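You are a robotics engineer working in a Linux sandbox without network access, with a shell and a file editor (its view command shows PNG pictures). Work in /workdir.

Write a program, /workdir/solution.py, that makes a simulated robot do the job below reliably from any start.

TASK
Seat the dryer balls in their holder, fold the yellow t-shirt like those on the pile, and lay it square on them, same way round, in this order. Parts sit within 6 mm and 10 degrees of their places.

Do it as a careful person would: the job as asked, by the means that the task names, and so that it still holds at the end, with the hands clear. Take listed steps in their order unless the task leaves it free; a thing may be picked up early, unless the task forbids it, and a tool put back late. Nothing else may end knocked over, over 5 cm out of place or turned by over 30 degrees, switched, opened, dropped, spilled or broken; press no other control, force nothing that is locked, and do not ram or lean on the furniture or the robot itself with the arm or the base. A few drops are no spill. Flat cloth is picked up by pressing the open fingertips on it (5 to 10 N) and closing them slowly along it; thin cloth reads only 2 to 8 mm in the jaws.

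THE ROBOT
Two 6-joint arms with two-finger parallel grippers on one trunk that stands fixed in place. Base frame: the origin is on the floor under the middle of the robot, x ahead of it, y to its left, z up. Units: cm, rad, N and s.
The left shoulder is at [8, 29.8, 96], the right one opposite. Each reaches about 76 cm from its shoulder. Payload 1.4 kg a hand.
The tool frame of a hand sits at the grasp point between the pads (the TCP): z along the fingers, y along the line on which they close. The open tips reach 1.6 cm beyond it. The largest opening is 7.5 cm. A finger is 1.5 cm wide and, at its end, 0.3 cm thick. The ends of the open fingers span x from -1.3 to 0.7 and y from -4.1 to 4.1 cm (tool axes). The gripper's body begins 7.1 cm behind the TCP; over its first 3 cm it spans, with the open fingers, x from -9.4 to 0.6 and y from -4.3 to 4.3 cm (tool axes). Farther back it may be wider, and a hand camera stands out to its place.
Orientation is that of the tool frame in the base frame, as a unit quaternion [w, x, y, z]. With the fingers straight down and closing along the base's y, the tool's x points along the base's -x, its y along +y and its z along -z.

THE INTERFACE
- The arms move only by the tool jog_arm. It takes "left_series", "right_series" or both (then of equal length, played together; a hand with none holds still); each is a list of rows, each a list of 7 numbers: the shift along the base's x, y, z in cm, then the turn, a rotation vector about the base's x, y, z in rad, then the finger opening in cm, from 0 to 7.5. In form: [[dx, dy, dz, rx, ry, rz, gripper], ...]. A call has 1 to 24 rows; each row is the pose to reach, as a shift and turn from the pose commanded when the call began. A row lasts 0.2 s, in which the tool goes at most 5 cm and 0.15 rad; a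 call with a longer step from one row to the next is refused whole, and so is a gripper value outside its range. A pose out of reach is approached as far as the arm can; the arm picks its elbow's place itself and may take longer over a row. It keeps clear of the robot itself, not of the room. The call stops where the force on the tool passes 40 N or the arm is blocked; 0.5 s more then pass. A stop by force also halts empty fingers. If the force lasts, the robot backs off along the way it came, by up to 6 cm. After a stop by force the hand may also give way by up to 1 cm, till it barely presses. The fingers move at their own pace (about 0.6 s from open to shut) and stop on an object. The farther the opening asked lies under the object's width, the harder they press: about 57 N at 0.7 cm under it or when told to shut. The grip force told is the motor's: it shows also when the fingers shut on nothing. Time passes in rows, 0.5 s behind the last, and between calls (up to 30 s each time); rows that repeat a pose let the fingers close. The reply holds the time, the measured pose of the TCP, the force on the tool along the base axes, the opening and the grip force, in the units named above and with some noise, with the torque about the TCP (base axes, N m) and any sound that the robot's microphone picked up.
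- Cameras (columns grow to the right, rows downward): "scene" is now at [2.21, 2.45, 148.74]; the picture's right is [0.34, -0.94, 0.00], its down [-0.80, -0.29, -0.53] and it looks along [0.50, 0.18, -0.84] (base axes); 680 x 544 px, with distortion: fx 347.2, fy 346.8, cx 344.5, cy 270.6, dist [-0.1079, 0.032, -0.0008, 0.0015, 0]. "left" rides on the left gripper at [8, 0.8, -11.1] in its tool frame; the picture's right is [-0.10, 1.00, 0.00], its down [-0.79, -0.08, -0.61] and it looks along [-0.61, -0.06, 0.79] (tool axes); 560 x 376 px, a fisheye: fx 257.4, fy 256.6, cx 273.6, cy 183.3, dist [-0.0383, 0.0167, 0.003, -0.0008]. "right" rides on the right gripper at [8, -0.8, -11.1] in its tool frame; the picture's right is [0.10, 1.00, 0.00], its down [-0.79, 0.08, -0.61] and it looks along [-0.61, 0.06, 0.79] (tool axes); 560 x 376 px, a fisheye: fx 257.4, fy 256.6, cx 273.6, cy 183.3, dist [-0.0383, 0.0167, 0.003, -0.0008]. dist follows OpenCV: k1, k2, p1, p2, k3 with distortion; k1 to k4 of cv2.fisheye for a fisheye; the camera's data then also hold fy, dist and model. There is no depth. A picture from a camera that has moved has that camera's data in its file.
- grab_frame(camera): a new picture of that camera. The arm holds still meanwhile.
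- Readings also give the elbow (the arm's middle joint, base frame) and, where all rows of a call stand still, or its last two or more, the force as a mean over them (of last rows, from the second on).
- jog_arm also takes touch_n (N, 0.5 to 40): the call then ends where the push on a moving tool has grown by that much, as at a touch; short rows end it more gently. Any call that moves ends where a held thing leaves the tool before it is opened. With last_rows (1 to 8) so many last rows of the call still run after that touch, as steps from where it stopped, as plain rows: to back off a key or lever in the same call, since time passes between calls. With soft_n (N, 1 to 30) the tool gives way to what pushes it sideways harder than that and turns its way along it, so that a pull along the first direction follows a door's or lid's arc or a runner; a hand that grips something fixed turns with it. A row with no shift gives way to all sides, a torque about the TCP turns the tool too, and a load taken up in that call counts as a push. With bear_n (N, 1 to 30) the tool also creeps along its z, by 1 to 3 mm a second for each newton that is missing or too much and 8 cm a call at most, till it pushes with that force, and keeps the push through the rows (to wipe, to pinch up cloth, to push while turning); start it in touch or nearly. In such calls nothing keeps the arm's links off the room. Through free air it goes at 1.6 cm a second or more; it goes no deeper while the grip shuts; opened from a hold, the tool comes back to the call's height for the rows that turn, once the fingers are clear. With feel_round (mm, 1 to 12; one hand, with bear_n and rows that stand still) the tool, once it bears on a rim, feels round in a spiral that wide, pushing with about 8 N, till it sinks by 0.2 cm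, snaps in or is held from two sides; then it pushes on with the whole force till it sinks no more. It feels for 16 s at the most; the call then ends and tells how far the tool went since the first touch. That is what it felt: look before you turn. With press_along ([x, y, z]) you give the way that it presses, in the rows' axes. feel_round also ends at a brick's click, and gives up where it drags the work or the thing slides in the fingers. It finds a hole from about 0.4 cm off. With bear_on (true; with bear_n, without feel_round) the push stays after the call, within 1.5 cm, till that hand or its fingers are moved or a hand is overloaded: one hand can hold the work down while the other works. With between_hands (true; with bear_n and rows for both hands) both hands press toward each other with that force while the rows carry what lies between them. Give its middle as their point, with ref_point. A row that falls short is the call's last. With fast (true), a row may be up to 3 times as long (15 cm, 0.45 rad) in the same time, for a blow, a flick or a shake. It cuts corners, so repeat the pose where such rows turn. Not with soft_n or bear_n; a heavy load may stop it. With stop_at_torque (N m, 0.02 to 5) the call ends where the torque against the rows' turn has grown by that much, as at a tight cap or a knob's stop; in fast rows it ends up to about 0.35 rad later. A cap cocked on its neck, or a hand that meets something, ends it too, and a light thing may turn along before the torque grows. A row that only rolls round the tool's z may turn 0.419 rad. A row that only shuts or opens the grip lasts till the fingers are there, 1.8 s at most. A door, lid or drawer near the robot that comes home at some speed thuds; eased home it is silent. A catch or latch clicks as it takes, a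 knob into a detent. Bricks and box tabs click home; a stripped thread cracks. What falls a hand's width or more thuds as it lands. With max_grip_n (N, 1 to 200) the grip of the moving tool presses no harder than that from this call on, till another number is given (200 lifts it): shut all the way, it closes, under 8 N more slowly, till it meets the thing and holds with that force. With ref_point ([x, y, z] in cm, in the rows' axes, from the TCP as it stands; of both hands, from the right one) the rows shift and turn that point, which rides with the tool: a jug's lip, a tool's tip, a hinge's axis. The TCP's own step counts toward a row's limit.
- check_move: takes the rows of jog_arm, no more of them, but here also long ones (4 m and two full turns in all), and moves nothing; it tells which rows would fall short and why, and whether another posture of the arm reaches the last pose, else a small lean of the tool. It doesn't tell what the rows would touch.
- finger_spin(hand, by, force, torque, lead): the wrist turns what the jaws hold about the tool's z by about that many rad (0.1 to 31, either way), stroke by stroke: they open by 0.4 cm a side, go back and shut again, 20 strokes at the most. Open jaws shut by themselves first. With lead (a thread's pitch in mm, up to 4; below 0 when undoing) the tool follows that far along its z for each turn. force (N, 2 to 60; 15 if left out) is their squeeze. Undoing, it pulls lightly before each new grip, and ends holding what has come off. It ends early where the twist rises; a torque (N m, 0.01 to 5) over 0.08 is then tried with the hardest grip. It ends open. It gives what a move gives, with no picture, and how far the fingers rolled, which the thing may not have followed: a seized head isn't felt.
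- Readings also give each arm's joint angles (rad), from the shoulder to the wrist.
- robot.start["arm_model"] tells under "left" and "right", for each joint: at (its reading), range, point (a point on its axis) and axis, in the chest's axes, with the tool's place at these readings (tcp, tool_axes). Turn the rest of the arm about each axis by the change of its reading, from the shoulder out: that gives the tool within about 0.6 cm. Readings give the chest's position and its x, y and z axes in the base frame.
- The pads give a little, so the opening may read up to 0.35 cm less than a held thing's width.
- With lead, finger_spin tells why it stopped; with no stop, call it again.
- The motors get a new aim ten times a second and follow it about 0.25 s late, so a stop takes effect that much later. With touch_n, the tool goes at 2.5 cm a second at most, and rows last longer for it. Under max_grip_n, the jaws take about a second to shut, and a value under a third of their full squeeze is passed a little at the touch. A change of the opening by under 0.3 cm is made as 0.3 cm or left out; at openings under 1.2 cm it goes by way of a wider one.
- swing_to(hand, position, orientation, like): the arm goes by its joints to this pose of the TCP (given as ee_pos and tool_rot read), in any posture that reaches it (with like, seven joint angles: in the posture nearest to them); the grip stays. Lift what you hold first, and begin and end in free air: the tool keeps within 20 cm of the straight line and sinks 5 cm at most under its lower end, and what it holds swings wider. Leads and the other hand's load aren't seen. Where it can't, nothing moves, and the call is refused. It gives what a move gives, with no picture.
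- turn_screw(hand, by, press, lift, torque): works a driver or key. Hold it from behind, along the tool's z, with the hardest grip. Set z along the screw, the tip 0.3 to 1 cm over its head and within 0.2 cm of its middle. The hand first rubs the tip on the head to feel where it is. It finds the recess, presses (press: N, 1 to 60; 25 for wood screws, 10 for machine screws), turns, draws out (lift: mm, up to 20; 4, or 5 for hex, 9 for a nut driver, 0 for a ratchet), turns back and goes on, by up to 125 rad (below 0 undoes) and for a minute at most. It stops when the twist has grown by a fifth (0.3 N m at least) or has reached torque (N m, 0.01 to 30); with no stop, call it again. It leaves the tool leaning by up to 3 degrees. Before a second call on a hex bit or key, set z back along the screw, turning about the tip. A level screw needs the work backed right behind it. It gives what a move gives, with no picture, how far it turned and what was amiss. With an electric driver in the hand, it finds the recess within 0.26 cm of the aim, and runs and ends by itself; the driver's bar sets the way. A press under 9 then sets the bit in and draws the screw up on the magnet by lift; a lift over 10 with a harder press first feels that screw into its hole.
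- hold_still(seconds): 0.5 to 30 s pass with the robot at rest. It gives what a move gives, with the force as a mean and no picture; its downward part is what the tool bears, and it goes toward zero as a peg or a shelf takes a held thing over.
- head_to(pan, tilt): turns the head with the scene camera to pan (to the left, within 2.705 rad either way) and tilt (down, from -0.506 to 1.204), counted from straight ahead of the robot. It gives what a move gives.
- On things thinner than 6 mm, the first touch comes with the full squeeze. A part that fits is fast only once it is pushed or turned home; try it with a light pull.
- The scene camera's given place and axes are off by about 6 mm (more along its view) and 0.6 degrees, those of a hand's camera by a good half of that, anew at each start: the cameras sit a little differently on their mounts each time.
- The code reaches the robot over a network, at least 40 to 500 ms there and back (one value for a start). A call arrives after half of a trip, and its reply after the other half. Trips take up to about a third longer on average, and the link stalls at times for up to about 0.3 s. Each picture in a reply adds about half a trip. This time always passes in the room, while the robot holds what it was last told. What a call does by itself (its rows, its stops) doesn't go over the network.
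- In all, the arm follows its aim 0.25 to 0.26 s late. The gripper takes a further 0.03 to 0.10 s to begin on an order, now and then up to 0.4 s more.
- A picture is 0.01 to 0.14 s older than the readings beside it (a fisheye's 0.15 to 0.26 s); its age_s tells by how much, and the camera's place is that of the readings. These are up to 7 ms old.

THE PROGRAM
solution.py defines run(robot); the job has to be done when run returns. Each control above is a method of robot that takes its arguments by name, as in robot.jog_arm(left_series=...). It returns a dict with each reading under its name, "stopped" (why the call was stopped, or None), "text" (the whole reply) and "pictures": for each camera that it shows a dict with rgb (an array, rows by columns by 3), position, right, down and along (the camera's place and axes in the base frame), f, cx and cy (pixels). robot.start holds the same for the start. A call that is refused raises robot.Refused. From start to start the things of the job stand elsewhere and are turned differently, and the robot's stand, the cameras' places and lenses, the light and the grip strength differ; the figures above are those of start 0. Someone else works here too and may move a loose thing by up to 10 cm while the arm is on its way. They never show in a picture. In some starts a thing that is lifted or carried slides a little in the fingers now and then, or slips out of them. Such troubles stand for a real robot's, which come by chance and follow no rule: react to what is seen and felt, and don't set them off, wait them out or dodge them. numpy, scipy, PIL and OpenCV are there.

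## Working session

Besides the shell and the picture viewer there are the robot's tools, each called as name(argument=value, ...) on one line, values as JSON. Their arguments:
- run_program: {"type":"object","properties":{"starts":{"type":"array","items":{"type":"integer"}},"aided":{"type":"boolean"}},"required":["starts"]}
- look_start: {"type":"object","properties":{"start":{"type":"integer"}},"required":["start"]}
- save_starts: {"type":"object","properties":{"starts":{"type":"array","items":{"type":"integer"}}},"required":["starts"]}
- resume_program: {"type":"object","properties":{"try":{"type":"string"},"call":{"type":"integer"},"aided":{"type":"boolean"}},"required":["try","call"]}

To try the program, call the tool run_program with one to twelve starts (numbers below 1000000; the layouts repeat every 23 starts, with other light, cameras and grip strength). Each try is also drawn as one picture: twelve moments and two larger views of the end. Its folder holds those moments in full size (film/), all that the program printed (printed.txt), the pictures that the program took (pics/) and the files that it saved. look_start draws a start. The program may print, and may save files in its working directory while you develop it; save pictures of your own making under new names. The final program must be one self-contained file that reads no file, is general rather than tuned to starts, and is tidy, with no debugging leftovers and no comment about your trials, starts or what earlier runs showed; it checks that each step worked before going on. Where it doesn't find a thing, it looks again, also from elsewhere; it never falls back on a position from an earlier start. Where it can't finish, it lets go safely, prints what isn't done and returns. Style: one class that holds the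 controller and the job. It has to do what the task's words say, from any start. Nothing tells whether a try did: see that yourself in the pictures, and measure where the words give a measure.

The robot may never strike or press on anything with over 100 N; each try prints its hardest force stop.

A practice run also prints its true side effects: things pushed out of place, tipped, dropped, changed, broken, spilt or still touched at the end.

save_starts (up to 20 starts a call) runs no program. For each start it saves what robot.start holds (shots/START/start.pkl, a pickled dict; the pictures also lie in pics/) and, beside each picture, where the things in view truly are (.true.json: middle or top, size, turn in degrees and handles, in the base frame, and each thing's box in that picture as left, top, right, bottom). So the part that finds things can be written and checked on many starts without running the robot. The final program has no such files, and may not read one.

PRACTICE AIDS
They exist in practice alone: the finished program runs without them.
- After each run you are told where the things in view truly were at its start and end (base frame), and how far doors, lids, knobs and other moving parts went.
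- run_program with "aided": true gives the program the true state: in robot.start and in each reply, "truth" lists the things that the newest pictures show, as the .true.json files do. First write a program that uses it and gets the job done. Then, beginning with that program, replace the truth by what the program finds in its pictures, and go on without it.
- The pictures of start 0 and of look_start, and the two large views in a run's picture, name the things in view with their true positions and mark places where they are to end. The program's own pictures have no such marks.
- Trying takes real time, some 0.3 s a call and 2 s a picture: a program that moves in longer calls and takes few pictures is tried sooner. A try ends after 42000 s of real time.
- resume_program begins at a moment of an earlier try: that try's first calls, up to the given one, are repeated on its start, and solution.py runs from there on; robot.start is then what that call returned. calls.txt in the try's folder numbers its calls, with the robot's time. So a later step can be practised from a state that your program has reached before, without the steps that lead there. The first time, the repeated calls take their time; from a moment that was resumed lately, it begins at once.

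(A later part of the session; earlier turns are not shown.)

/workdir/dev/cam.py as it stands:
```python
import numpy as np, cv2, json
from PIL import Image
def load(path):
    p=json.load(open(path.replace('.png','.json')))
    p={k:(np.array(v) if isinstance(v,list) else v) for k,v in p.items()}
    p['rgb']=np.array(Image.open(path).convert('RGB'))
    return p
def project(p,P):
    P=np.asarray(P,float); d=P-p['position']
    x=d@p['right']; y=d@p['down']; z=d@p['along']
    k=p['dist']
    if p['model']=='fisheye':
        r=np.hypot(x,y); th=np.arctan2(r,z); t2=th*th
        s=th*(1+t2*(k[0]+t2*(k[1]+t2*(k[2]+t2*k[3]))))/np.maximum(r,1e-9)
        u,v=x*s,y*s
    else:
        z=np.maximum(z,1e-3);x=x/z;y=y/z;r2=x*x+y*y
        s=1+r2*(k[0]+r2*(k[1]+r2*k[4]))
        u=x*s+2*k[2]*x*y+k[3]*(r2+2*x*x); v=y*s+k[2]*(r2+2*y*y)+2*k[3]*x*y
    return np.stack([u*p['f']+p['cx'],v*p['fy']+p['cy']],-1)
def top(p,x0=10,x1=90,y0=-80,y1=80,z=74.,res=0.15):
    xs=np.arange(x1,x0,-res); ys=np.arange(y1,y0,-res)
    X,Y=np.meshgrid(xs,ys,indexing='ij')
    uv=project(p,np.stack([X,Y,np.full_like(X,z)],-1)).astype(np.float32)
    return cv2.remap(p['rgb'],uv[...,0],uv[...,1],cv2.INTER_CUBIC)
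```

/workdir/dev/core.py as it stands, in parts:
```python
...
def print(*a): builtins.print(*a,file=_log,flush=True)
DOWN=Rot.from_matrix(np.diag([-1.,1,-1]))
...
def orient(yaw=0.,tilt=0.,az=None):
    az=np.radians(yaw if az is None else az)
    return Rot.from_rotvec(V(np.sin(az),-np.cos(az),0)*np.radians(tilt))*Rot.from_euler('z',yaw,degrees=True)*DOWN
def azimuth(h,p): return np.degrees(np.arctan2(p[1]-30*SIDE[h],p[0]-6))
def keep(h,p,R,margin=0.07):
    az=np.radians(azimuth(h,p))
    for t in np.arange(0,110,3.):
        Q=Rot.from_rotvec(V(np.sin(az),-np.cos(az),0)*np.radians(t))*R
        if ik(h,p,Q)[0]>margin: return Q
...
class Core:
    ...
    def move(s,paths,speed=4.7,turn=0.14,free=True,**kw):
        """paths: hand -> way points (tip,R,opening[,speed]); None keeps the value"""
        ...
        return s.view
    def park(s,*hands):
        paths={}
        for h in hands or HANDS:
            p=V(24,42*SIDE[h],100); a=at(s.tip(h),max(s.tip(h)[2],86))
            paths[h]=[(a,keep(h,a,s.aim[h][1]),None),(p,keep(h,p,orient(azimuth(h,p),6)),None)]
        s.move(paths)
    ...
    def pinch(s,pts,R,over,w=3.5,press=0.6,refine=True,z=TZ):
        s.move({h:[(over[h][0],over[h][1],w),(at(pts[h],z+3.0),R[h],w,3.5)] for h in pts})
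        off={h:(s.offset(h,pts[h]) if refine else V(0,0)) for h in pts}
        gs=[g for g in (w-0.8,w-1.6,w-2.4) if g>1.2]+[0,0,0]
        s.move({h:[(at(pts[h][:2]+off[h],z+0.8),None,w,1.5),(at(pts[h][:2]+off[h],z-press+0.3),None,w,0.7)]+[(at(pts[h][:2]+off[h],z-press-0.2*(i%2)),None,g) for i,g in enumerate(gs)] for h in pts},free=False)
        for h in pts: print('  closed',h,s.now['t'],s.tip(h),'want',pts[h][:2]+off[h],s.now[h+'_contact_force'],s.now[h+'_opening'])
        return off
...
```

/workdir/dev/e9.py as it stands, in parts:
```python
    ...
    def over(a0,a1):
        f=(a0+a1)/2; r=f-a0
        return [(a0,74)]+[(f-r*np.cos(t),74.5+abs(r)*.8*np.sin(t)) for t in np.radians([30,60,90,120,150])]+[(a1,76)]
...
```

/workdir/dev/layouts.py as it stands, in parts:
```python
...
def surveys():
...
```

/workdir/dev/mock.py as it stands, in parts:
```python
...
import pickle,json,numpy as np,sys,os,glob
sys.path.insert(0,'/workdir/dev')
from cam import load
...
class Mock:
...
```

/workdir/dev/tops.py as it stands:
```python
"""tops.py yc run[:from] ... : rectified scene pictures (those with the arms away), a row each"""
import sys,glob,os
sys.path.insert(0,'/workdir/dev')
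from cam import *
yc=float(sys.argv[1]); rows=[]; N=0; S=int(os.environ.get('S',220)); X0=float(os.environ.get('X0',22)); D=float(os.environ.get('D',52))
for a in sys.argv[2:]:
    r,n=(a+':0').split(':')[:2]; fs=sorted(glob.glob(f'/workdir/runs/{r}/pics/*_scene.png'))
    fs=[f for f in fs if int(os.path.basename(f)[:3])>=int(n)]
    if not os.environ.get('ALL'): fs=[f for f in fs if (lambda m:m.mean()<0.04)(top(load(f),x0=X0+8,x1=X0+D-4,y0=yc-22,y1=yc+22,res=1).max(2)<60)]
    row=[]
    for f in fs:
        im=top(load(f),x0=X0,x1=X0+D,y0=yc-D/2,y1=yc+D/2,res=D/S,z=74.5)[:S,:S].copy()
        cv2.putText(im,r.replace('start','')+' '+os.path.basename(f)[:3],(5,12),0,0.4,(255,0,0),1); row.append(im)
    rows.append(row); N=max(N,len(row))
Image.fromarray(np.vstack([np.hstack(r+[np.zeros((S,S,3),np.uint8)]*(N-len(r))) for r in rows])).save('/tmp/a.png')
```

View /tmp/a.png

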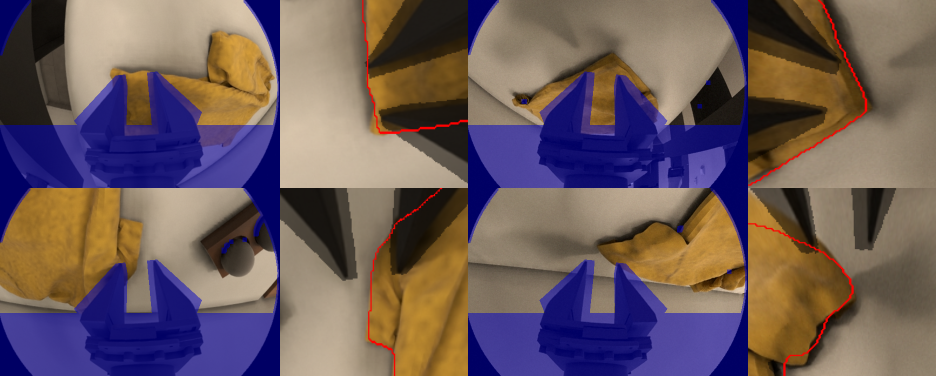

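```bash
cd /workdir; V=1 python3 - <<'E' 2>&1 | tail -12 | cut -c1-900
import sys,builtins; sys.argv=['x']; sys.path.insert(0,'dev')
from mock import *
g={}; exec(open('solution.py').read(),g); g['START']=39; g['print']=builtins.print
m=Mock(39,g,'runs/013_start11/pics/049_scene.png'); g['run'](m)
E
```

```text
LOOK half 154.0 3 area 352 {'centre': [42.9, -7.6, 76.4], 'top_z': 81.0, 'own_corners': [[35.3, -30.3, 74.8], [23.1, -12.1, 74.3], [36.0, 12.9, 74.9], [53.3, -19.2, 74.1]], 'lies_open': 0.26, 'neck': [31, -3, 76]}
  packet [40.4 -3.5] 180 24.2 18.8
  twist 151.81522102322316 [(array([ 49. , -61.4]), np.float64(-82.0)), (array([ 50.2, -62.8]), np.float64(-78.81522102322316))]
  pressed [40.4 -3.5 76.3] [0.1, -0.4, 0.1] 159.0
LOOK twist 169.0 3 area 352 {'centre': [42.9, -7.6, 76.4], 'top_z': 81.0, 'own_corners': [[35.3, -30.3, 74.8], [23.1, -12.1, 74.3], [36.0, 12.9, 74.9], [53.3, -19.2, 74.1]], 'lies_open': 0.26, 'neck': [31, -3, 76]}
  packet [40.4 -3.5] 180 24.2 18.8
Traceback (most recent call last):
  File "<stdin>", line 4, in <module>
  File "<string>", line 339, in run
  File "<string>", line 201, in carry
  File "<string>", line 153, in choose
Stop: no way to hold the hands
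```

```bash
cd /workdir; python3 dev/mock.py runs/013_start11/pics/049_scene.png 62 85 108 131 2>&1 | tail -12
```

```text
== 62
UNREACH right 11 (array([ 35., -11.,  90.]), np.float64(-1.07))
197.4
== 85
184.4
== 108
180.4
== 131
195.8
```

```bash
cd /workdir; python3 - <<'E'
s=open('dev/core.py').read()
s=s.replace("""        s.move({h:[(over[h][0],over[h][1],w),""","""        s.move({h:[s.via(h,*over[h]),(over[h][0],over[h][1],w),""")
s=s.replace("""paths[h]=[(a,keep(h,a,s.aim[h][1]),None),(p,keep(h,p,orient(azimuth(h,p),6)),None)]""","""Ra=keep(h,a,s.aim[h][1]); Rp=keep(h,p,orient(azimuth(h,p),6)); paths[h]=[(a,Ra,None),s.via(h,p,Rp,(a,Ra)),(p,Rp,None)]""")
s=s.replace("""    def park(s,*hands):""","""    def via(s,h,p,R,start=None):
        \"\"\"a point half way to (p,R) that keeps the wrist from turning through its stop\"\"\"
        p0,R0=start or s.aim[h]; m=(p0+p)/2; m[2]=max(m[2],min(max(p0[2],p[2]),90))
        A,B=(Rot.from_euler('z',-azimuth(h,q),degrees=True)*Q*DOWN.inv() for q,Q in((p0,R0),(p,R)))
        Q=Rot.from_euler('z',azimuth(h,m),degrees=True)*Rot.from_rotvec((A.as_rotvec()+B.as_rotvec())/2)*DOWN
        return m,keep(h,m,Q) or Q,None
    def park(s,*hands):""").replace("return m,keep(h,m,Q) or Q,None","K=keep(h,m,Q)\n        return m,Q if K is None else K,None")
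open('dev/core.py','w').write(s)
E
cat dev/core.py dev/e9.py > solution.py; python3 dev/mock.py runs/013_start11/pics/049_scene.png 16 62 85 108 131 2>&1 | tail -12
```

```text
== 16
199.6
== 62
202.5
== 85
188.0
== 108
184.2
== 131
199.8
```

run_program(starts=[16,39,62,85,108,131], aided=true)

```text
start 16: the program crashed; ended at 197 s after 91 calls; force stops 0; side effects: none; picture: runs/014_start16/film.png
truly, at the start (base frame, cm): ball holder middle [49.9, 32.3, 75.0], turned 148.0 degrees; dryer ball middle [36.7, 14.5, 76.3], turned 28.0 degrees; dryer ball middle [55.5, 12.7, 76.3], turned 153.0 degrees; dryer ball middle [40.9, -21.6, 76.3], turned 107.0 degrees; yellow t-shirt middle [42.9, -7.6, 76.4], its own corners (two of the hem, then the upper outer ends) [[41.5, -5.2, 74.2], [37.8, -0.2, 74.3], [40.0, 0.4, 74.4], [47.9, -12.8, 74.1]], the middle of its top edge [45.1, 4.2, 74.2], 26% lying open
truly, at the end (base frame, cm): ball holder middle [49.9, 32.3, 75.0], turned 148.0 degrees; dryer ball middle [53.2, 37.9, 76.9], turned 113.0 degrees; dryer ball middle [49.8, 31.9, 77.1], turned -130.0 degrees; dryer ball middle [46.9, 26.8, 77.0], turned -146.0 degrees; yellow t-shirt middle [37.9, -3.1, 74.7], its own corners (two of the hem, then the upper outer ends) [[24.3, -8.7, 67.5], [23.6, -1.1, 71.4], [42.5, 2.9, 75.1], [40.3, -4.4, 75.5]], the middle of its top edge [53.5, 0.0, 74.2], 37% lying open; folded red t-shirt middle [47.6, -49.7, 77.0], turned -115.0 degrees; folded teal t-shirt middle [47.5, -50.7, 75.0], turned -118.0 degrees
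Traceback (most recent call last):
  File "solution.py", line 346, in run
    b.carry({h:[at(p,z) for (p,_),z in zip(T,zs)]},{h:th0+90},spin=[(t-th0+180)%360-180 for _,t in T],span=30,speed=2.5,w=4)
    ~~~~~~~^^^^^^^^^^^^^^^^^^^^^^^^^^^^^^^^^^^^^^^^^^^^^^^^^^^^^^^^^^^^^^^^^^^^^^^^^^^^^^^^^^^^^^^^^^^^^^^^^^^^^^^^^^^^^^^^^
  File "solution.py", line 208, in carry
    Rs=s.choose(tips,yaws,**kw)
  File "solution.py", line 153, in choose
    raise Stop('no way to hold the hands')
<run_path>.Stop: no way to hold the hands

start 39: the program ran to its end; ended at 219 s after 97 calls; force stops 0; side effects: none; picture: runs/014_start39/film.png
truly, at the start (base frame, cm): ball holder middle [49.9, 32.3, 75.0], turned 148.0 degrees; dryer ball middle [36.7, 14.5, 76.3], turned 28.0 degrees; dryer ball middle [55.5, 12.7, 76.3], turned 153.0 degrees; dryer ball middle [40.9, -21.6, 76.3], turned 107.0 degrees; yellow t-shirt middle [42.9, -7.6, 76.4], its own corners (two of the hem, then the upper outer ends) [[41.5, -5.2, 74.2], [37.8, -0.2, 74.3], [40.0, 0.4, 74.4], [47.9, -12.8, 74.1]], the middle of its top edge [45.1, 4.2, 74.2], 26% lying open
truly, at the end (base frame, cm): ball holder middle [49.7, 32.5, 75.0], turned 147.0 degrees; dryer ball middle [49.8, 32.6, 77.0], turned 145.0 degrees; dryer ball middle [45.9, 26.8, 77.0], turned -131.0 degrees; dryer ball middle [48.9, -38.9, 76.4], turned -50.0 degrees; yellow t-shirt middle [43.9, -43.2, 77.8], its own corners (two of the hem, then the upper outer ends) [[44.9, -27.3, 75.8], [45.4, -37.2, 77.2], [53.1, -49.7, 78.2], [41.4, -35.8, 77.4]], the middle of its top edge [54.8, -51.0, 78.2], 37% lying open

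start 62: the program ran to its end; ended at 220 s after 106 calls; force stops 0; side effects: none; picture: runs/014_start62/film.png
truly, at the start (base frame, cm): ball holder middle [49.9, 32.3, 75.0], turned 148.0 degrees; dryer ball middle [36.7, 14.5, 76.3], turned 28.0 degrees; dryer ball middle [55.5, 12.7, 76.3], turned 153.0 degrees; dryer ball middle [40.9, -21.6, 76.3], turned 107.0 degrees; yellow t-shirt middle [42.9, -7.6, 76.4], its own corners (two of the hem, then the upper outer ends) [[41.5, -5.2, 74.2], [37.8, -0.2, 74.3], [40.0, 0.4, 74.4], [47.9, -12.8, 74.1]], the middle of its top edge [45.1, 4.2, 74.2], 26% lying open
truly, at the end (base frame, cm): ball holder middle [49.9, 32.3, 75.0], turned 148.0 degrees; dryer ball middle [53.3, 37.9, 76.9], turned 112.0 degrees; dryer ball middle [49.6, 32.0, 77.1], turned -133.0 degrees; dryer ball middle [46.4, 26.6, 77.0], turned -132.0 degrees; yellow t-shirt middle [50.3, -46.5, 78.1], its own corners (two of the hem, then the upper outer ends) [[59.3, -44.7, 75.4], [54.6, -55.8, 76.2], [45.9, -50.0, 80.3], [51.1, -41.2, 78.6]], the middle of its top edge [54.8, -54.1, 78.0], 23% lying open

start 85: the program crashed; ended at 163 s after 82 calls; force stops 0; side effects: none; picture: runs/014_start85/film.png
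truly, at the start (base frame, cm): ball holder middle [49.9, 32.3, 75.0], turned 148.0 degrees; dryer ball middle [36.7, 14.5, 76.3], turned 28.0 degrees; dryer ball middle [55.5, 12.7, 76.3], turned 153.0 degrees; dryer ball middle [40.9, -21.6, 76.3], turned 107.0 degrees; yellow t-shirt middle [42.9, -7.6, 76.4], its own corners (two of the hem, then the upper outer ends) [[41.5, -5.2, 74.2], [37.8, -0.2, 74.3], [40.0, 0.4, 74.4], [47.9, -12.8, 74.1]], the middle of its top edge [45.1, 4.2, 74.2], 26% lying open
truly, at the end (base frame, cm): ball holder middle [49.9, 32.3, 75.0], turned 148.0 degrees; dryer ball middle [53.2, 37.9, 76.9], turned 113.0 degrees; dryer ball middle [49.7, 32.0, 77.1], turned -131.0 degrees; dryer ball middle [46.2, 26.7, 77.0], turned -129.0 degrees; yellow t-shirt middle [47.0, -2.8, 74.8], its own corners (two of the hem, then the upper outer ends) [[28.7, -8.1, 75.5], [29.5, -3.5, 75.7], [51.8, 8.0, 74.1], [49.5, -9.8, 76.2]], the middle of its top edge [65.1, -2.8, 74.2], 61% lying open; folded red t-shirt middle [47.6, -49.7, 77.0], turned -115.0 degrees; folded teal t-shirt middle [47.5, -50.7, 75.0], turned -118.0 degrees
Traceback (most recent call last):
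  File "solution.py", line 313, in run
    b.carry({h:[W(a,SIDE[h]*e,z) for a,z in prof] for h in HANDS},{'left':yaw-90,'right':yaw+90},span=45,lean=25,speed=3.5)
    ~~~~~~~^^^^^^^^^^^^^^^^^^^^^^^^^^^^^^^^^^^^^^^^^^^^^^^^^^^^^^^^^^^^^^^^^^^^^^^^^^^^^^^^^^^^^^^^^^^^^^^^^^^^^^^^^^^^^^^^
  File "solution.py", line 208, in carry
    Rs=s.choose(tips,yaws,**kw)
  File "solution.py", line 153, in choose
    raise Stop('no way to hold the hands')
<run_path>.Stop: no way to hold the hands

start 108: the program ran to its end; ended at 215 s after 99 calls; force stops 0; side effects: none; picture: runs/014_start108/film.png
truly, at the start (base frame, cm): ball holder middle [49.9, 32.3, 75.0], turned 148.0 degrees; dryer ball middle [36.7, 14.5, 76.3], turned 28.0 degrees; dryer ball middle [55.5, 12.7, 76.3], turned 153.0 degrees; dryer ball middle [40.9, -21.6, 76.3], turned 107.0 degrees; yellow t-shirt middle [42.9, -7.6, 76.4], its own corners (two of the hem, then the upper outer ends) [[41.5, -5.2, 74.2], [37.8, -0.2, 74.3], [40.0, 0.4, 74.4], [47.9, -12.8, 74.1]], the middle of its top edge [45.1, 4.2, 74.2], 26% lying open
truly, at the end (base frame, cm): ball holder middle [49.7, 32.6, 75.0], turned 149.0 degrees; dryer ball middle [53.1, 37.9, 76.9], turned 114.0 degrees; dryer ball middle [49.5, 32.2, 77.1], turned -130.0 degrees; dryer ball middle [46.4, 27.4, 77.0], turned -135.0 degrees; yellow t-shirt middle [48.9, -1.3, 75.4], its own corners (two of the hem, then the upper outer ends) [[54.4, -1.6, 75.5], [34.9, -0.5, 74.2], [51.4, 3.8, 75.0], [48.7, -6.2, 75.2]], the middle of its top edge [62.3, -1.5, 74.2], 36% lying open

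start 131: the program crashed; ended at 212 s after 90 calls; force stops 0; side effects: none; picture: runs/014_start131/film.png
truly, at the start (base frame, cm): ball holder middle [49.9, 32.3, 75.0], turned 148.0 degrees; dryer ball middle [36.7, 14.5, 76.3], turned 28.0 degrees; dryer ball middle [55.5, 12.7, 76.3], turned 153.0 degrees; dryer ball middle [40.9, -21.6, 76.3], turned 107.0 degrees; yellow t-shirt middle [42.9, -7.6, 76.4], its own corners (two of the hem, then the upper outer ends) [[41.5, -5.2, 74.2], [37.8, -0.2, 74.3], [40.0, 0.4, 74.4], [47.9, -12.8, 74.1]], the middle of its top edge [45.1, 4.2, 74.2], 26% lying open
truly, at the end (base frame, cm): ball holder middle [49.9, 32.3, 75.0], turned 148.0 degrees; dryer ball middle [53.4, 37.9, 76.9], turned 112.0 degrees; dryer ball middle [49.7, 31.9, 77.0], turned -132.0 degrees; dryer ball middle [46.3, 26.7, 77.0], turned -129.0 degrees; yellow t-shirt middle [33.2, -3.2, 75.4], its own corners (two of the hem, then the upper outer ends) [[25.1, 9.9, 69.6], [47.4, 9.7, 74.3], [35.1, -7.3, 75.3], [31.4, -3.5, 75.7]], the middle of its top edge [27.0, -12.2, 75.4], 43% lying open; folded red t-shirt middle [47.6, -49.7, 77.0], turned -115.0 degrees; folded teal t-shirt middle [47.5, -50.7, 75.0], turned -118.0 degrees
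Traceback (most recent call last):
  File "solution.py", line 346, in run
    b.carry({h:[at(p,z) for (p,_),z in zip(T,zs)]},{h:th0+90},spin=[(t-th0+180)%360-180 for _,t in T],span=30,speed=2.5,w=4)
    ~~~~~~~^^^^^^^^^^^^^^^^^^^^^^^^^^^^^^^^^^^^^^^^^^^^^^^^^^^^^^^^^^^^^^^^^^^^^^^^^^^^^^^^^^^^^^^^^^^^^^^^^^^^^^^^^^^^^^^^^
  File "solution.py", line 208, in carry
    Rs=s.choose(tips,yaws,**kw)
  File "solution.py", line 153, in choose
    raise Stop('no way to hold the hands')
<run_path>.Stop: no way to hold the hands
```

```bash
cd /workdir; grep -h LOOK runs/014_start16/log.txt | cut -c1-60; for s in 16 39 62 85 108 131; do ls runs/014_start$s/pics/*scene.png | xargs -n1 basename | cut -c1-3 | tr '\n' ' '; echo; done; S=170 X0=22 D=54 python3 dev/tops.py -3 014_start16:26 014_start39:26 014_start62:26 014_start85:26 014_start108:26 014_start131:26
```

```text
LOOK  2.4 7 area 296 {'centre': [42.9, -7.6, 76.4], 'top_z':
LOOK  2.4 9 area 297 {'centre': [42.9, -7.6, 76.4], 'top_z':
LOOK  17.2 37 area 296 {'centre': [42.9, -7.6, 76.4], 'top_z
LOOK  30.4 81 area 297 {'centre': [42.9, -7.6, 76.4], 'top_z
LOOK  42.9 279 area 298 {'centre': [43.3, -7.9, 76.3], 'top_
LOOK balls 56.8 328 area 301 {'centre': [43.3, -7.9, 76.3], 
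LOOK s1 75.5 862 area 758 {'centre': [47.4, -5.4, 75.0], 'to
LOOK sleeves 93.4 1121 area 789 {'centre': [48.5, -6.5, 74.7
LOOK hem 114.0 1396 area 928 {'centre': [45.8, -2.4, 74.8], 
LOOK sleeve 127.6 1611 area 777 {'centre': [45.8, -4.0, 75.0
LOOK corner 140.0 1752 area 750 {'centre': [45.5, -4.1, 75.0
LOOK sleeve 154.1 1873 area 588 {'centre': [45.3, -2.3, 75.1
LOOK corner 166.7 1958 area 549 {'centre': [45.1, -2.1, 75.1
LOOK half 181.6 2084 area 460 {'centre': [38.6, -3.6, 75.3],
LOOK twist 196.6 2229 area 444 {'centre': [37.9, -3.1, 74.7]
000 003 004 011 018 025 032 042 054 066 075 083 091 099 108 114 
000 003 004 011 018 025 035 047 059 068 076 084 092 101 107 121 
000 003 004 011 018 025 032 042 054 066 075 083 091 099 108 114 132 
000 003 004 011 018 025 032 042 054 066 074 082 090 098 
000 003 004 011 018 025 032 042 054 066 075 083 091 099 108 114 123 
000 003 004 011 018 025 032 042 054 066 075 083 091 099 108 114 
```

View /tmp/a.png

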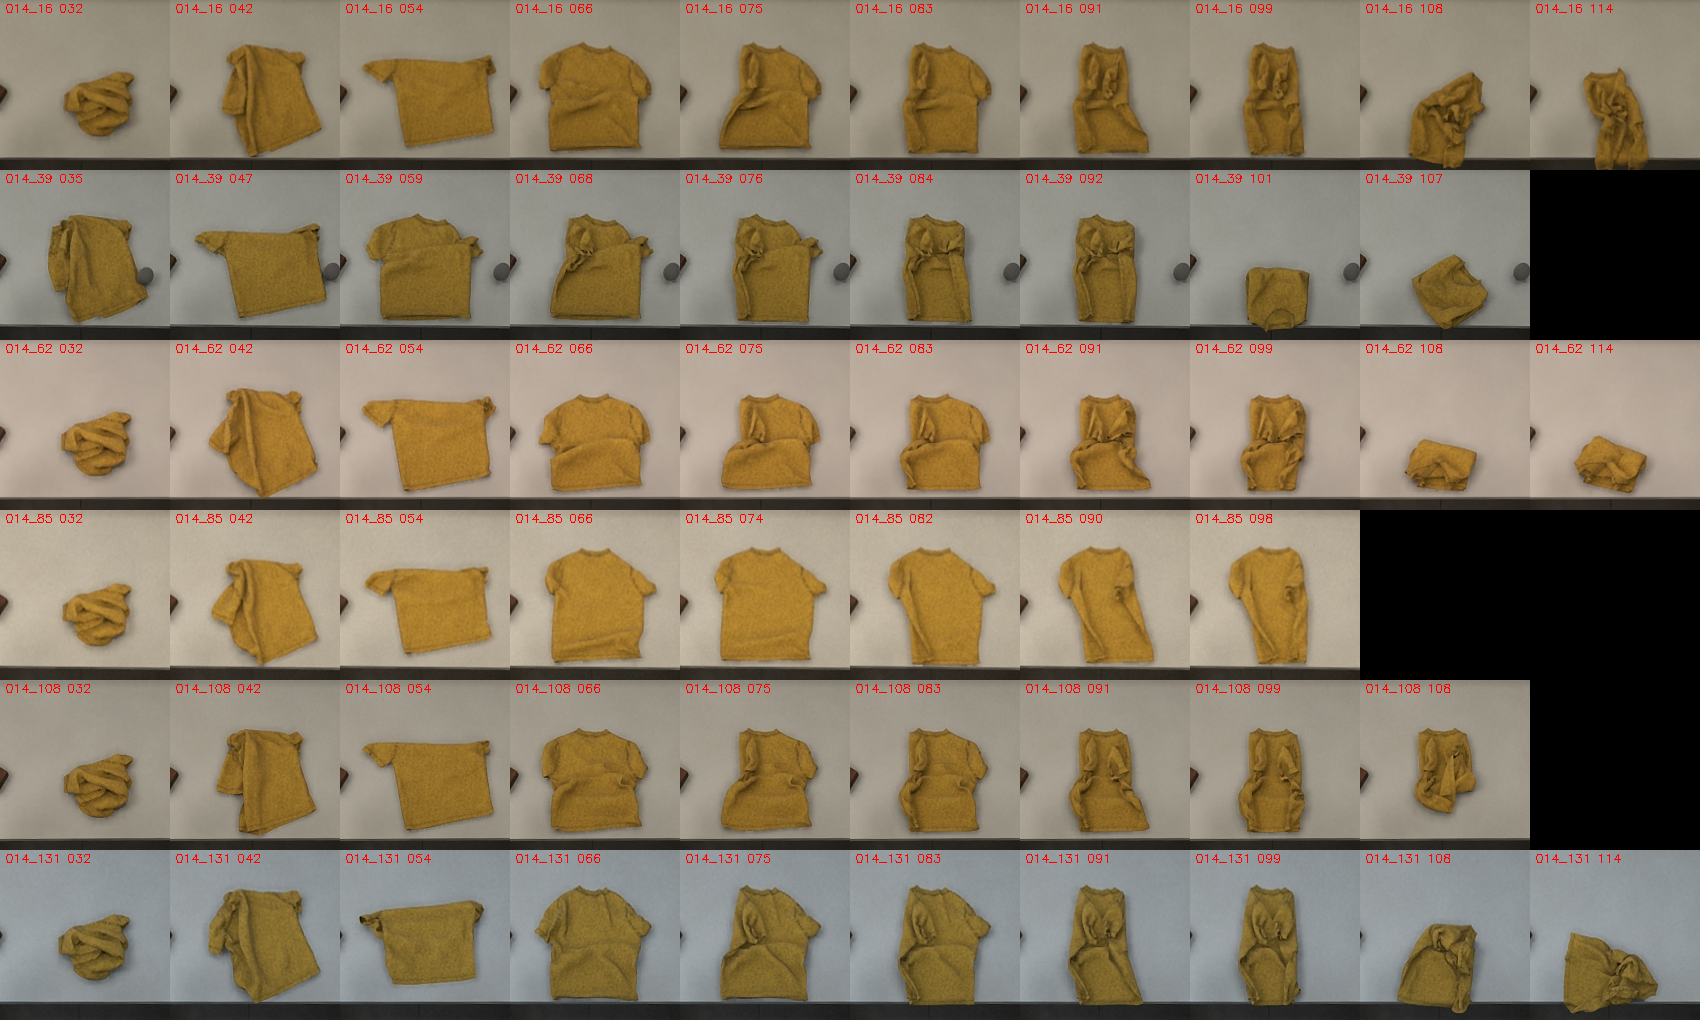

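```bash
cd /workdir; for s in 85 16; do echo == $s; sed -n '/LOOK sleeves/,$p' runs/014_start$s/log.txt | cut -c1-150 | sed "s/{'centre.*//" ; done
```

```text
== 85
LOOK sleeves 93.5 1145 area 749 
  frame [ 32.7 -10.2] 10 W 27.9 L 27.0 fill 1.0
  style [(-75, 0), (75, 0)] gap 16.6
  offset left [-0.4 -0.1] n 158 cost 0.42
  offset right [0.5 1.2] n 65 cost 0.13
  closed left 101.4 [31.9  2.2 74.4] want [31.4  2.3] [0.2, -0.2, 5.6] 0.28
  closed right 101.4 [ 37.4 -21.4  74.1] want [ 37.1 -21.4] [-0.4, 0.3, 6.0] 0.28
LOOK hem 113.8 1432 area 947 
  frame [28.6 -3.6] 0 W 28.3 L 34.5 fill 0.99
  sleeve left [25.1 15.6]
  style [(0, 10)] gap 99
  offset left [ 1.2 -0.5] n 141 cost 0.42
  closed left 119.9 [55.3 11.  74.6] want [55.  11.5] [-1.6, 0.8, 4.7] 0.44
stopped: None ["left hand out of reach, approached as far as the arm can: row 4 (row 4: the arm can't take that pose from this posture; short by 1.0 c
LOOK sleeve 124.9 1612 area 967 
  frame [28.6 -3.6] 0 W 28.3 L 34.9 fill 0.96
  style [(0, 0)] gap 99
  offset left [ 0.7 -0.3] n 147 cost 0.12
  closed left 130.8 [31.4  9.5 74.1] want [31.3 10.2] [-0.2, 0.2, 5.1] 0.24
LOOK corner 137.1 1759 area 866 
  frame [27.2 -3. ] 0 W 28.3 L 36.1 fill 0.99
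  Fl 7.799999999998846
  sleeve right [23.9 18. ]
  style [(0, 0)] gap 99
  offset right [1.9 0.4] n 128 cost 0.33
  closed right 143.3 [ 53.5 -20.1  74.5] want [ 53.1 -20.6] [1.7, 1.3, 2.7] 0.32
stopped: None ["right hand out of reach, approached as far as the arm can: row 12 (row 12: the arm can't take that pose from this posture; short by 0.
rot off right
LOOK sleeve 149.5 1888 area 745 
  frame [28.  -3.2] 0 W 15.6 L 35.7 fill 0.99
  style [(0, 0)] gap 99
  offset right [0.9 0.8] n 152 cost 0.14
  closed right 155.3 [ 31.  -16.2  74.3] want [ 30.9 -16.5] [-0.9, -0.4, 5.3] 0.24
LOOK corner 161.6 1974 area 686 
  frame [27.8 -5.1] 4 W 17.3 L 36.5 fill 0.97
   check: right hand would fall short: row 7, 8, 9 (row 7: the arm can't take that pose from this posture; short by 1.3 
   failed [(-86, 28), (94, 28)] 17.2
   check: right hand would fall short: row 8, 9 (row 8: the arm can't take that pose from this posture; short by 3.7 cm 
   failed [(-86, 28), (94, 36)] 18.9
   check: right hand would fall short: row 8, 9 (row 8: the arm can't take that pose from this posture; short by 1.9 cm 
   failed [(-86, 28), (94, 43)] 20.4
   check: right hand would fall short: row 8, 9 (row 8: the arm can't take that pose from this posture; short by 1.9 cm 
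   failed [(-86, 36), (94, 43)] 22.1
   check: right hand would fall short: row 8, 9 (row 8: the arm can't take that pose from this posture; short by 1.9 cm 
   failed [(-86, 43), (94, 43)] 23.5
== 16
LOOK sleeves 93.4 1121 area 789 
  frame [ 31.8 -10.7] 9 W 28.6 L 28.0 fill 1.0
  style [(-75, 0), (75, 0)] gap 17.0
  offset left [0.5 0.5] n 144 cost 0.16
  offset right [0.4 1.4] n 67 cost 0.12
  closed left 101.5 [31.7  2.7 74.4] want [31.5  2.9] [0.0, -1.0, 4.8] 0.23
  closed right 101.5 [ 36.1 -22.2  74.1] want [ 35.8 -22. ] [-0.8, 0.5, 4.5] 0.3
LOOK hem 114.0 1396 area 928 
  frame [28.8 -2.7] 1 W 28.2 L 33.2 fill 1.0
  sleeve left [23.3 15.9]
  style [(1, 10)] gap 99
  offset left [ 0.9 -0.3] n 156 cost 0.34
  closed left 120.8 [53.  13.  74.6] want [52.7 13.3] [0.4, 0.1, 5.4] 0.34
LOOK sleeve 127.6 1611 area 777 
  frame [28.9 -3. ] 2 W 28.2 L 33.0 fill 1.0
  style [(2, 0)] gap 99
  offset left [0.8 0.1] n 147 cost 0.11
  closed left 133.6 [31.2 10.  74.1] want [31.2 10.8] [-0.1, 0.6, 6.1] 0.27
LOOK corner 140.0 1752 area 750 
  frame [27.8 -2.2] 0 W 28.2 L 33.9 fill 1.01
  Fl 8.828440025272918
  sleeve right [20.3 17.4]
  style [(0, 0)] gap 99
  offset right [0.8 1.3] n 155 cost 0.23
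  closed right 146.3 [ 49.  -18.1  74.4] want [ 48.9 -18.3] [0.0, 0.5, 5.2] 0.27
LOOK sleeve 154.1 1873 area 588 
  frame [27.6 -2.4] 2 W 17.7 L 34.3 fill 0.97
  style [(2, 0)] gap 99
  offset right [0.4 1.7] n 152 cost 0.18
  closed right 160.2 [ 30.5 -13.5  74.3] want [ 30.5 -14.1] [-0.4, -1.0, 8.1] 0.23
LOOK corner 166.7 1958 area 549 
  frame [27.1 -3.1] 4 W 17.9 L 34.9 fill 0.97
  style [(-41, 28), (49, 36)] gap 17.5
  offset left [ 0.8 -0.3] n 102 cost 0.13
  offset right [-0.   2.4] n 130 cost 0.15
  closed left 174.2 [53.2  4.9 74.7] want [52.5  5.7] [-0.4, -0.2, 4.1] 0.0
  closed right 174.2 [54.5 -5.1 76.1] want [52.7 -6.2] [-0.8, -0.4, 7.5] 0.3
LOOK half 181.6 2084 area 460 
  packet [39.  -3.4] -21 20.1 31.6
  twist 137.638034290191 [(array([74.6, -4.4]), np.float64(-32.02450724241788)), (array([76.9, -9.9]), np.float64(-42.135527156491236)), (array([ 78.3
  pressed [39.4 -1.1 75.7] [-0.2, 0.1, 2.2] 186.8
LOOK twist 196.6 2229 area 444 
  packet [37.4 -3.3] 8 17.1 32.7
   check: right hand would fall short: row 2, 3 (row 2: the arm would meet the robot's body; short by 1.7 cm and 0.0 rad
   failed [(-28, 10)] 99
```

```bash
cd /workdir; cat > dev/big.py <<'E'
"""big.py xc yc D cols run:idx ... : rectified scene pictures"""
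import sys,os
sys.path.insert(0,'/workdir/dev')
from cam import *
xc,yc,D=map(float,sys.argv[1:4]); cols=int(sys.argv[4]); S=int(os.environ.get('S',360)); Z=float(os.environ.get('Z',74.5)); ims=[]
for a in sys.argv[5:]:
    r,ns=a.split(':')
    for n in ns.split(','):
        im=top(load(f'/workdir/runs/{r}/pics/{int(n):03d}_scene.png'),x0=xc-D/2,x1=xc+D/2,y0=yc-D/2,y1=yc+D/2,res=D/S,z=Z)[:S,:S].copy()
        for g in range(-100,101,10):
            k=int((xc+D/2-g)*S/D); cv2.line(im,(0,k),(5,k),(255,0,0)); cv2.putText(im,str(g),(6,k+3),0,0.3,(255,0,0))
            k=int((yc+D/2-g)*S/D); cv2.line(im,(k,S-5),(k,S),(255,0,0)); cv2.putText(im,str(g),(k-6,S-7),0,0.3,(255,0,0))
        cv2.putText(im,r.replace('start','')+' '+n,(35,12),0,0.4,(255,0,0),1); ims.append(im)
while len(ims)%cols: ims.append(ims[0]*0)
Image.fromarray(np.vstack([np.hstack(ims[i:i+cols]) for i in range(0,len(ims),cols)])).save('/tmp/a.png')
E
S=340 python3 dev/big.py 46 -3 48 4 014_start85:66,82,90,98 014_start39:59,92,101,107
```

```text
(no output)
```

View /tmp/a.png

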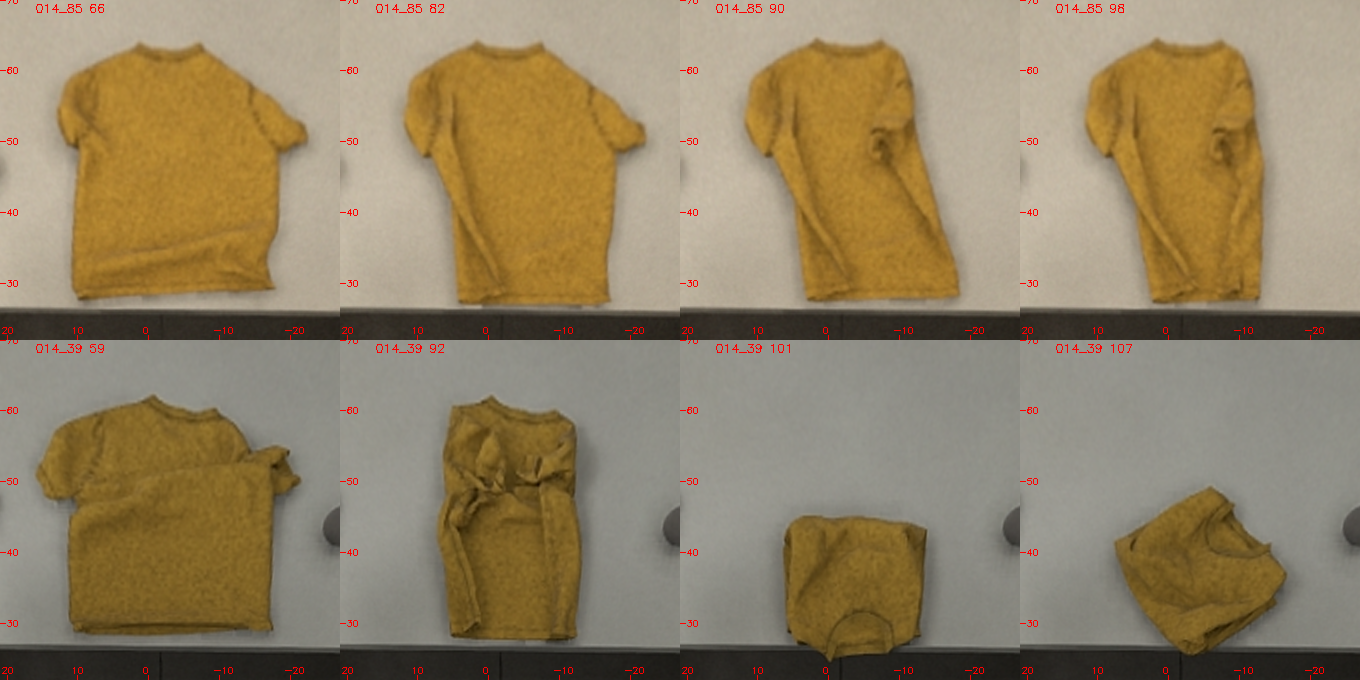

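```bash
cd /workdir; ls runs/014_start39/pics | tail -8 | tr '\n' ' '; ls runs/014_start62/pics | tail -6| tr '\n' ' '; sed -n '/LOOK half/,$p' runs/014_start39/log.txt | cut -c1-250 | sed "s/{'centre.*//"; sed -n '/LOOK half/,$p' runs/014_start62/log.txt | cut -c1-250 | sed "s/{'centre.*//"; Z=78 S=340 python3 dev/big.py 46 -45 48 3 014_start39:121 014_start62:132 014_start85:98; python3 - <<'E'
from PIL import Image
import glob,numpy as np
a=np.array(Image.open('/tmp/a.png'))
ims=[np.array(Image.open(sorted(glob.glob(f'/workdir/runs/014_start{s}/pics/*_right.png'))[-1]).convert('RGB').resize((510,340))) for s in (39,62)]
Image.fromarray(np.vstack([a,np.hstack(ims)])).save('/tmp/a.png')
E
```

```text
107_scene.json 107_scene.png 110_right.json 110_right.png 118_right.json 118_right.png 121_scene.json 121_scene.png 120_right.json 120_right.png 130_right.json 130_right.png 132_scene.json 132_scene.png LOOK half 178.0 2062 area 350 
  packet [35.  -3.7] 180 19.8 20.0
  twist 149.3350592186091 [(array([ 49.2, -58.8]), np.float64(-76.0)), (array([ 51.7, -61.1]), np.float64(-70.33505921860912))]
  pressed [35.6 -2.  75.4] [0.1, -1.0, 2.5] 183.6
LOOK twist 194.2 2233 area 345 
  packet [37.5 -4.5] -56 19.9 19.5
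  style [(-7, 0)] gap 99
  offset right [0.3 1. ] n 131 cost 0.25
  closed right 201.0 [ 36.9 -13.3  74.6] want [ 36.5 -14. ] [-0.3, 0.4, 8.2] 0.34
LOOK end 218.4 2581 area 26 
LOOK half 177.6 2120 area 260 
  packet [35.6 -1.4] 77 14.9 20.7
  twist -19.124977111816406 [(array([ 55.5, -11.4]), np.float64(-32.0)), (array([ 56.1, -12.5]), np.float64(-34.11184068741318)), (array([ 58.2, -18.1]), np.float64(-44.22286060148653)), (array([ 59.4, -24. ]), np.float64(-54.33388051555988)), (array
  pressed [36.6 -0.4 75.6] [-0.9, -0.4, 2.3] 183.0
LOOK twist 188.1 2222 area 261 
  packet [36. -1.] 157 20.9 15.1
   check: right hand would fall short: row 1, 2, 3 (row 1: joint 6 at its end (1 is at the shoulder); short by 32.3 cm a
   failed [(158, 0)] 99
   check: right hand would fall short: row 1, 2, 3 (row 1: joint 6 at its end (1 is at the shoulder); short by 32.4 cm a
   failed [(158, 10)] 99
  style [(143, 0)] gap 99
  offset right [-0.9  2.1] n 135 cost 0.5
  closed right 198.0 [40.3  7.9 74.9] want [39.9  7.9] [-0.6, -1.4, 5.7] 0.29
LOOK end 220.2 2686 area 12 
```

View /tmp/a.png

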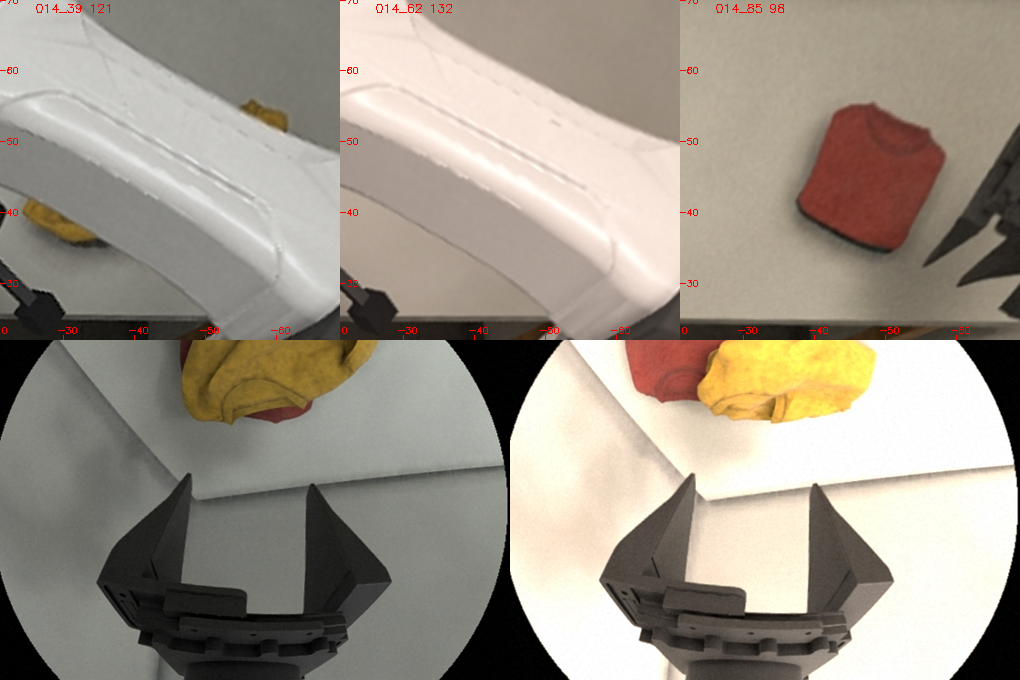

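```bash
cd /workdir; ls runs/014_start39/film; python3 - <<'E'
from PIL import Image
import glob
for s in (39,62):
    im=Image.open(f'/workdir/runs/014_start{s}/film.png'); print(im.size)
im=Image.open('/workdir/runs/014_start39/film.png'); w,h=im.size
im.crop((0,int(h*0.38),w,h)).save('/tmp/a.png')
E
```

```text
00_0s.png
01_18s.png
02_31s.png
03_46s.png
04_65s.png
05_84s.png
06_106s.png
07_121s.png
08_146s.png
09_175s.png
10_194s.png
11_219s.png
(1280, 1000)
(1280, 1000)
```

View /tmp/a.png

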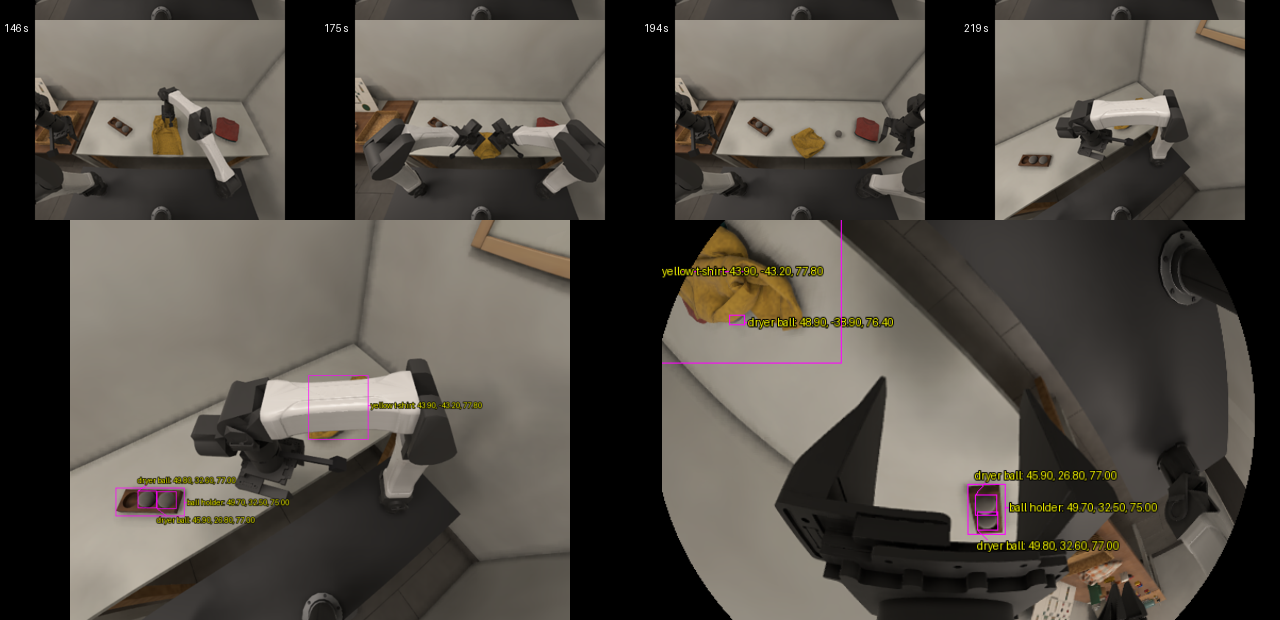

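```bash
cd /workdir; cat dev/layouts.py; python3 - <<'E'
import sys; sys.path.insert(0,'dev')
from layouts import *
S=surveys()
for k in sorted(S):
    d,p,T=S[k]
    T=T if isinstance(T,list) else list(T.values())
    g=lambda n:[t for t in T if n in t['name']]
    y=g('yellow')[0]; r=g('red')[0]; h=g('holder')[0]
    print(k,'heap',y['centre'][:2],'neck',np.round(np.array(y['neck'][:2])-y['centre'][:2]),'pile',r['centre'][:2],(r['yaw']+90+180)%360-180,'holder',h['centre'][:2],round(h['yaw']+90)%180,'balls',[[round(v) for v in b['centre'][:2]] for b in g('dryer')])
E
grep -h "LOOK half" runs/014_start39/log.txt | cut -c1-330; grep -h "LOOK hem" runs/014_start85/log.txt | cut -c1-330;  grep -h "LOOK  " runs/014_start39/log.txt | cut -c1-30; head -c 600 runs/014_start39/log.txt
```

```text
import sys,glob,json; sys.path.insert(0,'/workdir/dev')
from cam import *
def surveys():
    out={}
    for d in sorted(glob.glob('/workdir/runs/00[469]_start*')):
        s=int(d.split('start')[1])
        try: T=json.load(open(d+'/truth.json'))
        except: continue
        if T and isinstance(T[0],list): T=list({(t['name'],tuple(t['centre'])):t for l in T for t in l}.values())
        out[s%23]=(d,[load(f) for f in sorted(glob.glob(d+'/pics/*_scene.png'))[1:]],T)
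    return out
if __name__=='__main__':
    S=surveys(); tiles=[]
    for k in range(23):
        d,ps,T=S[k]
        ims=[top(p,x0=10,x1=95,y0=-95,y1=75,res=.34) for p in ps]
        im=ims[0].copy(); im[:,:130]=ims[1][:,:130]; im[:,310:]=ims[2][:,310:]
        px=lambda x,y:(int((75-y)/.34),int((95-x)/.34))
        for s in (1,-1):
            for r in (48,65): cv2.circle(im,px(6,30*s),int(r/.34),(0,255,0) if r==48 else (0,0,255),1)
        cv2.putText(im,str(k),(5,20),0,0.7,(255,0,0),2); tiles.append(im[:250,:500])
    tiles.append(tiles[0]*0)
    Image.fromarray(np.vstack([np.hstack(tiles[i:i+4]) for i in range(0,24,4)])).save('/tmp/a.png')
LOOK half 178.0 2062 area 350 {'centre': [35.9, -3.5, 75.4], 'top_z': 79.1, 'own_corners': [[28.1, -9.6, 75.8], [29.6, 0.7, 75.2], [32.3, -1.6, 74.5], [39.0, -6.0, 75.4]], 'lies_open': 0.3, 'neck': [26.0, -4.6, 73.6]}
LOOK hem 113.8 1432 area 947 {'centre': [47.1, -3.6, 74.7], 'top_z': 77.3, 'own_corners': [[29.6, -18.1, 75.0], [28.0, 10.1, 75.2], [51.9, 10.3, 74.1], [50.5, -18.9, 74.1]], 'lies_open': 0.83, 'neck': [64.5, -3.0, 74.2]}
LOOK  2.5 8 area 294 {'centre'
LOOK  2.5 9 area 294 {'centre'
LOOK  17.9 39 area 294 {'centr
LOOK  31.4 87 area 294 {'centr
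LOOK  2.5 8 area 294 {'centre': [42.9, -7.6, 76.4], 'top_z': 81.0, 'own_corners': [[41.5, -5.2, 74.2], [37.8, -0.2, 74.3], [40.0, 0.4, 74.4], [47.9, -12.8, 74.1]], 'lies_open': 0.26, 'neck': [45.1, 4.2, 74.2]}
LOOK  2.5 9 area 294 {'centre': [42.9, -7.6, 76.4], 'top_z': 81.0, 'own_corners': [[41.5, -5.2, 74.2], [37.8, -0.2, 74.3], [40.0, 0.4, 74.4], [47.9, -12.8, 74.1]], 'lies_open': 0.26, 'neck': [45.1, 4.2, 74.2]}
LOOK  17.9 39 area 294 {'centre': [42.9, -7.6, 76.4], 'top_z': 81.0, 'own_corners': [[41.5, -5.2, 74.2], [37.8, -0.2, 74.3], [40.0, 0.4, 74.4], [47.9, -12.8, 74.1]], 'lies_open': 0Traceback (most recent call last):
  File "<stdin>", line 8, in <module>
IndexError: list index out of range
```

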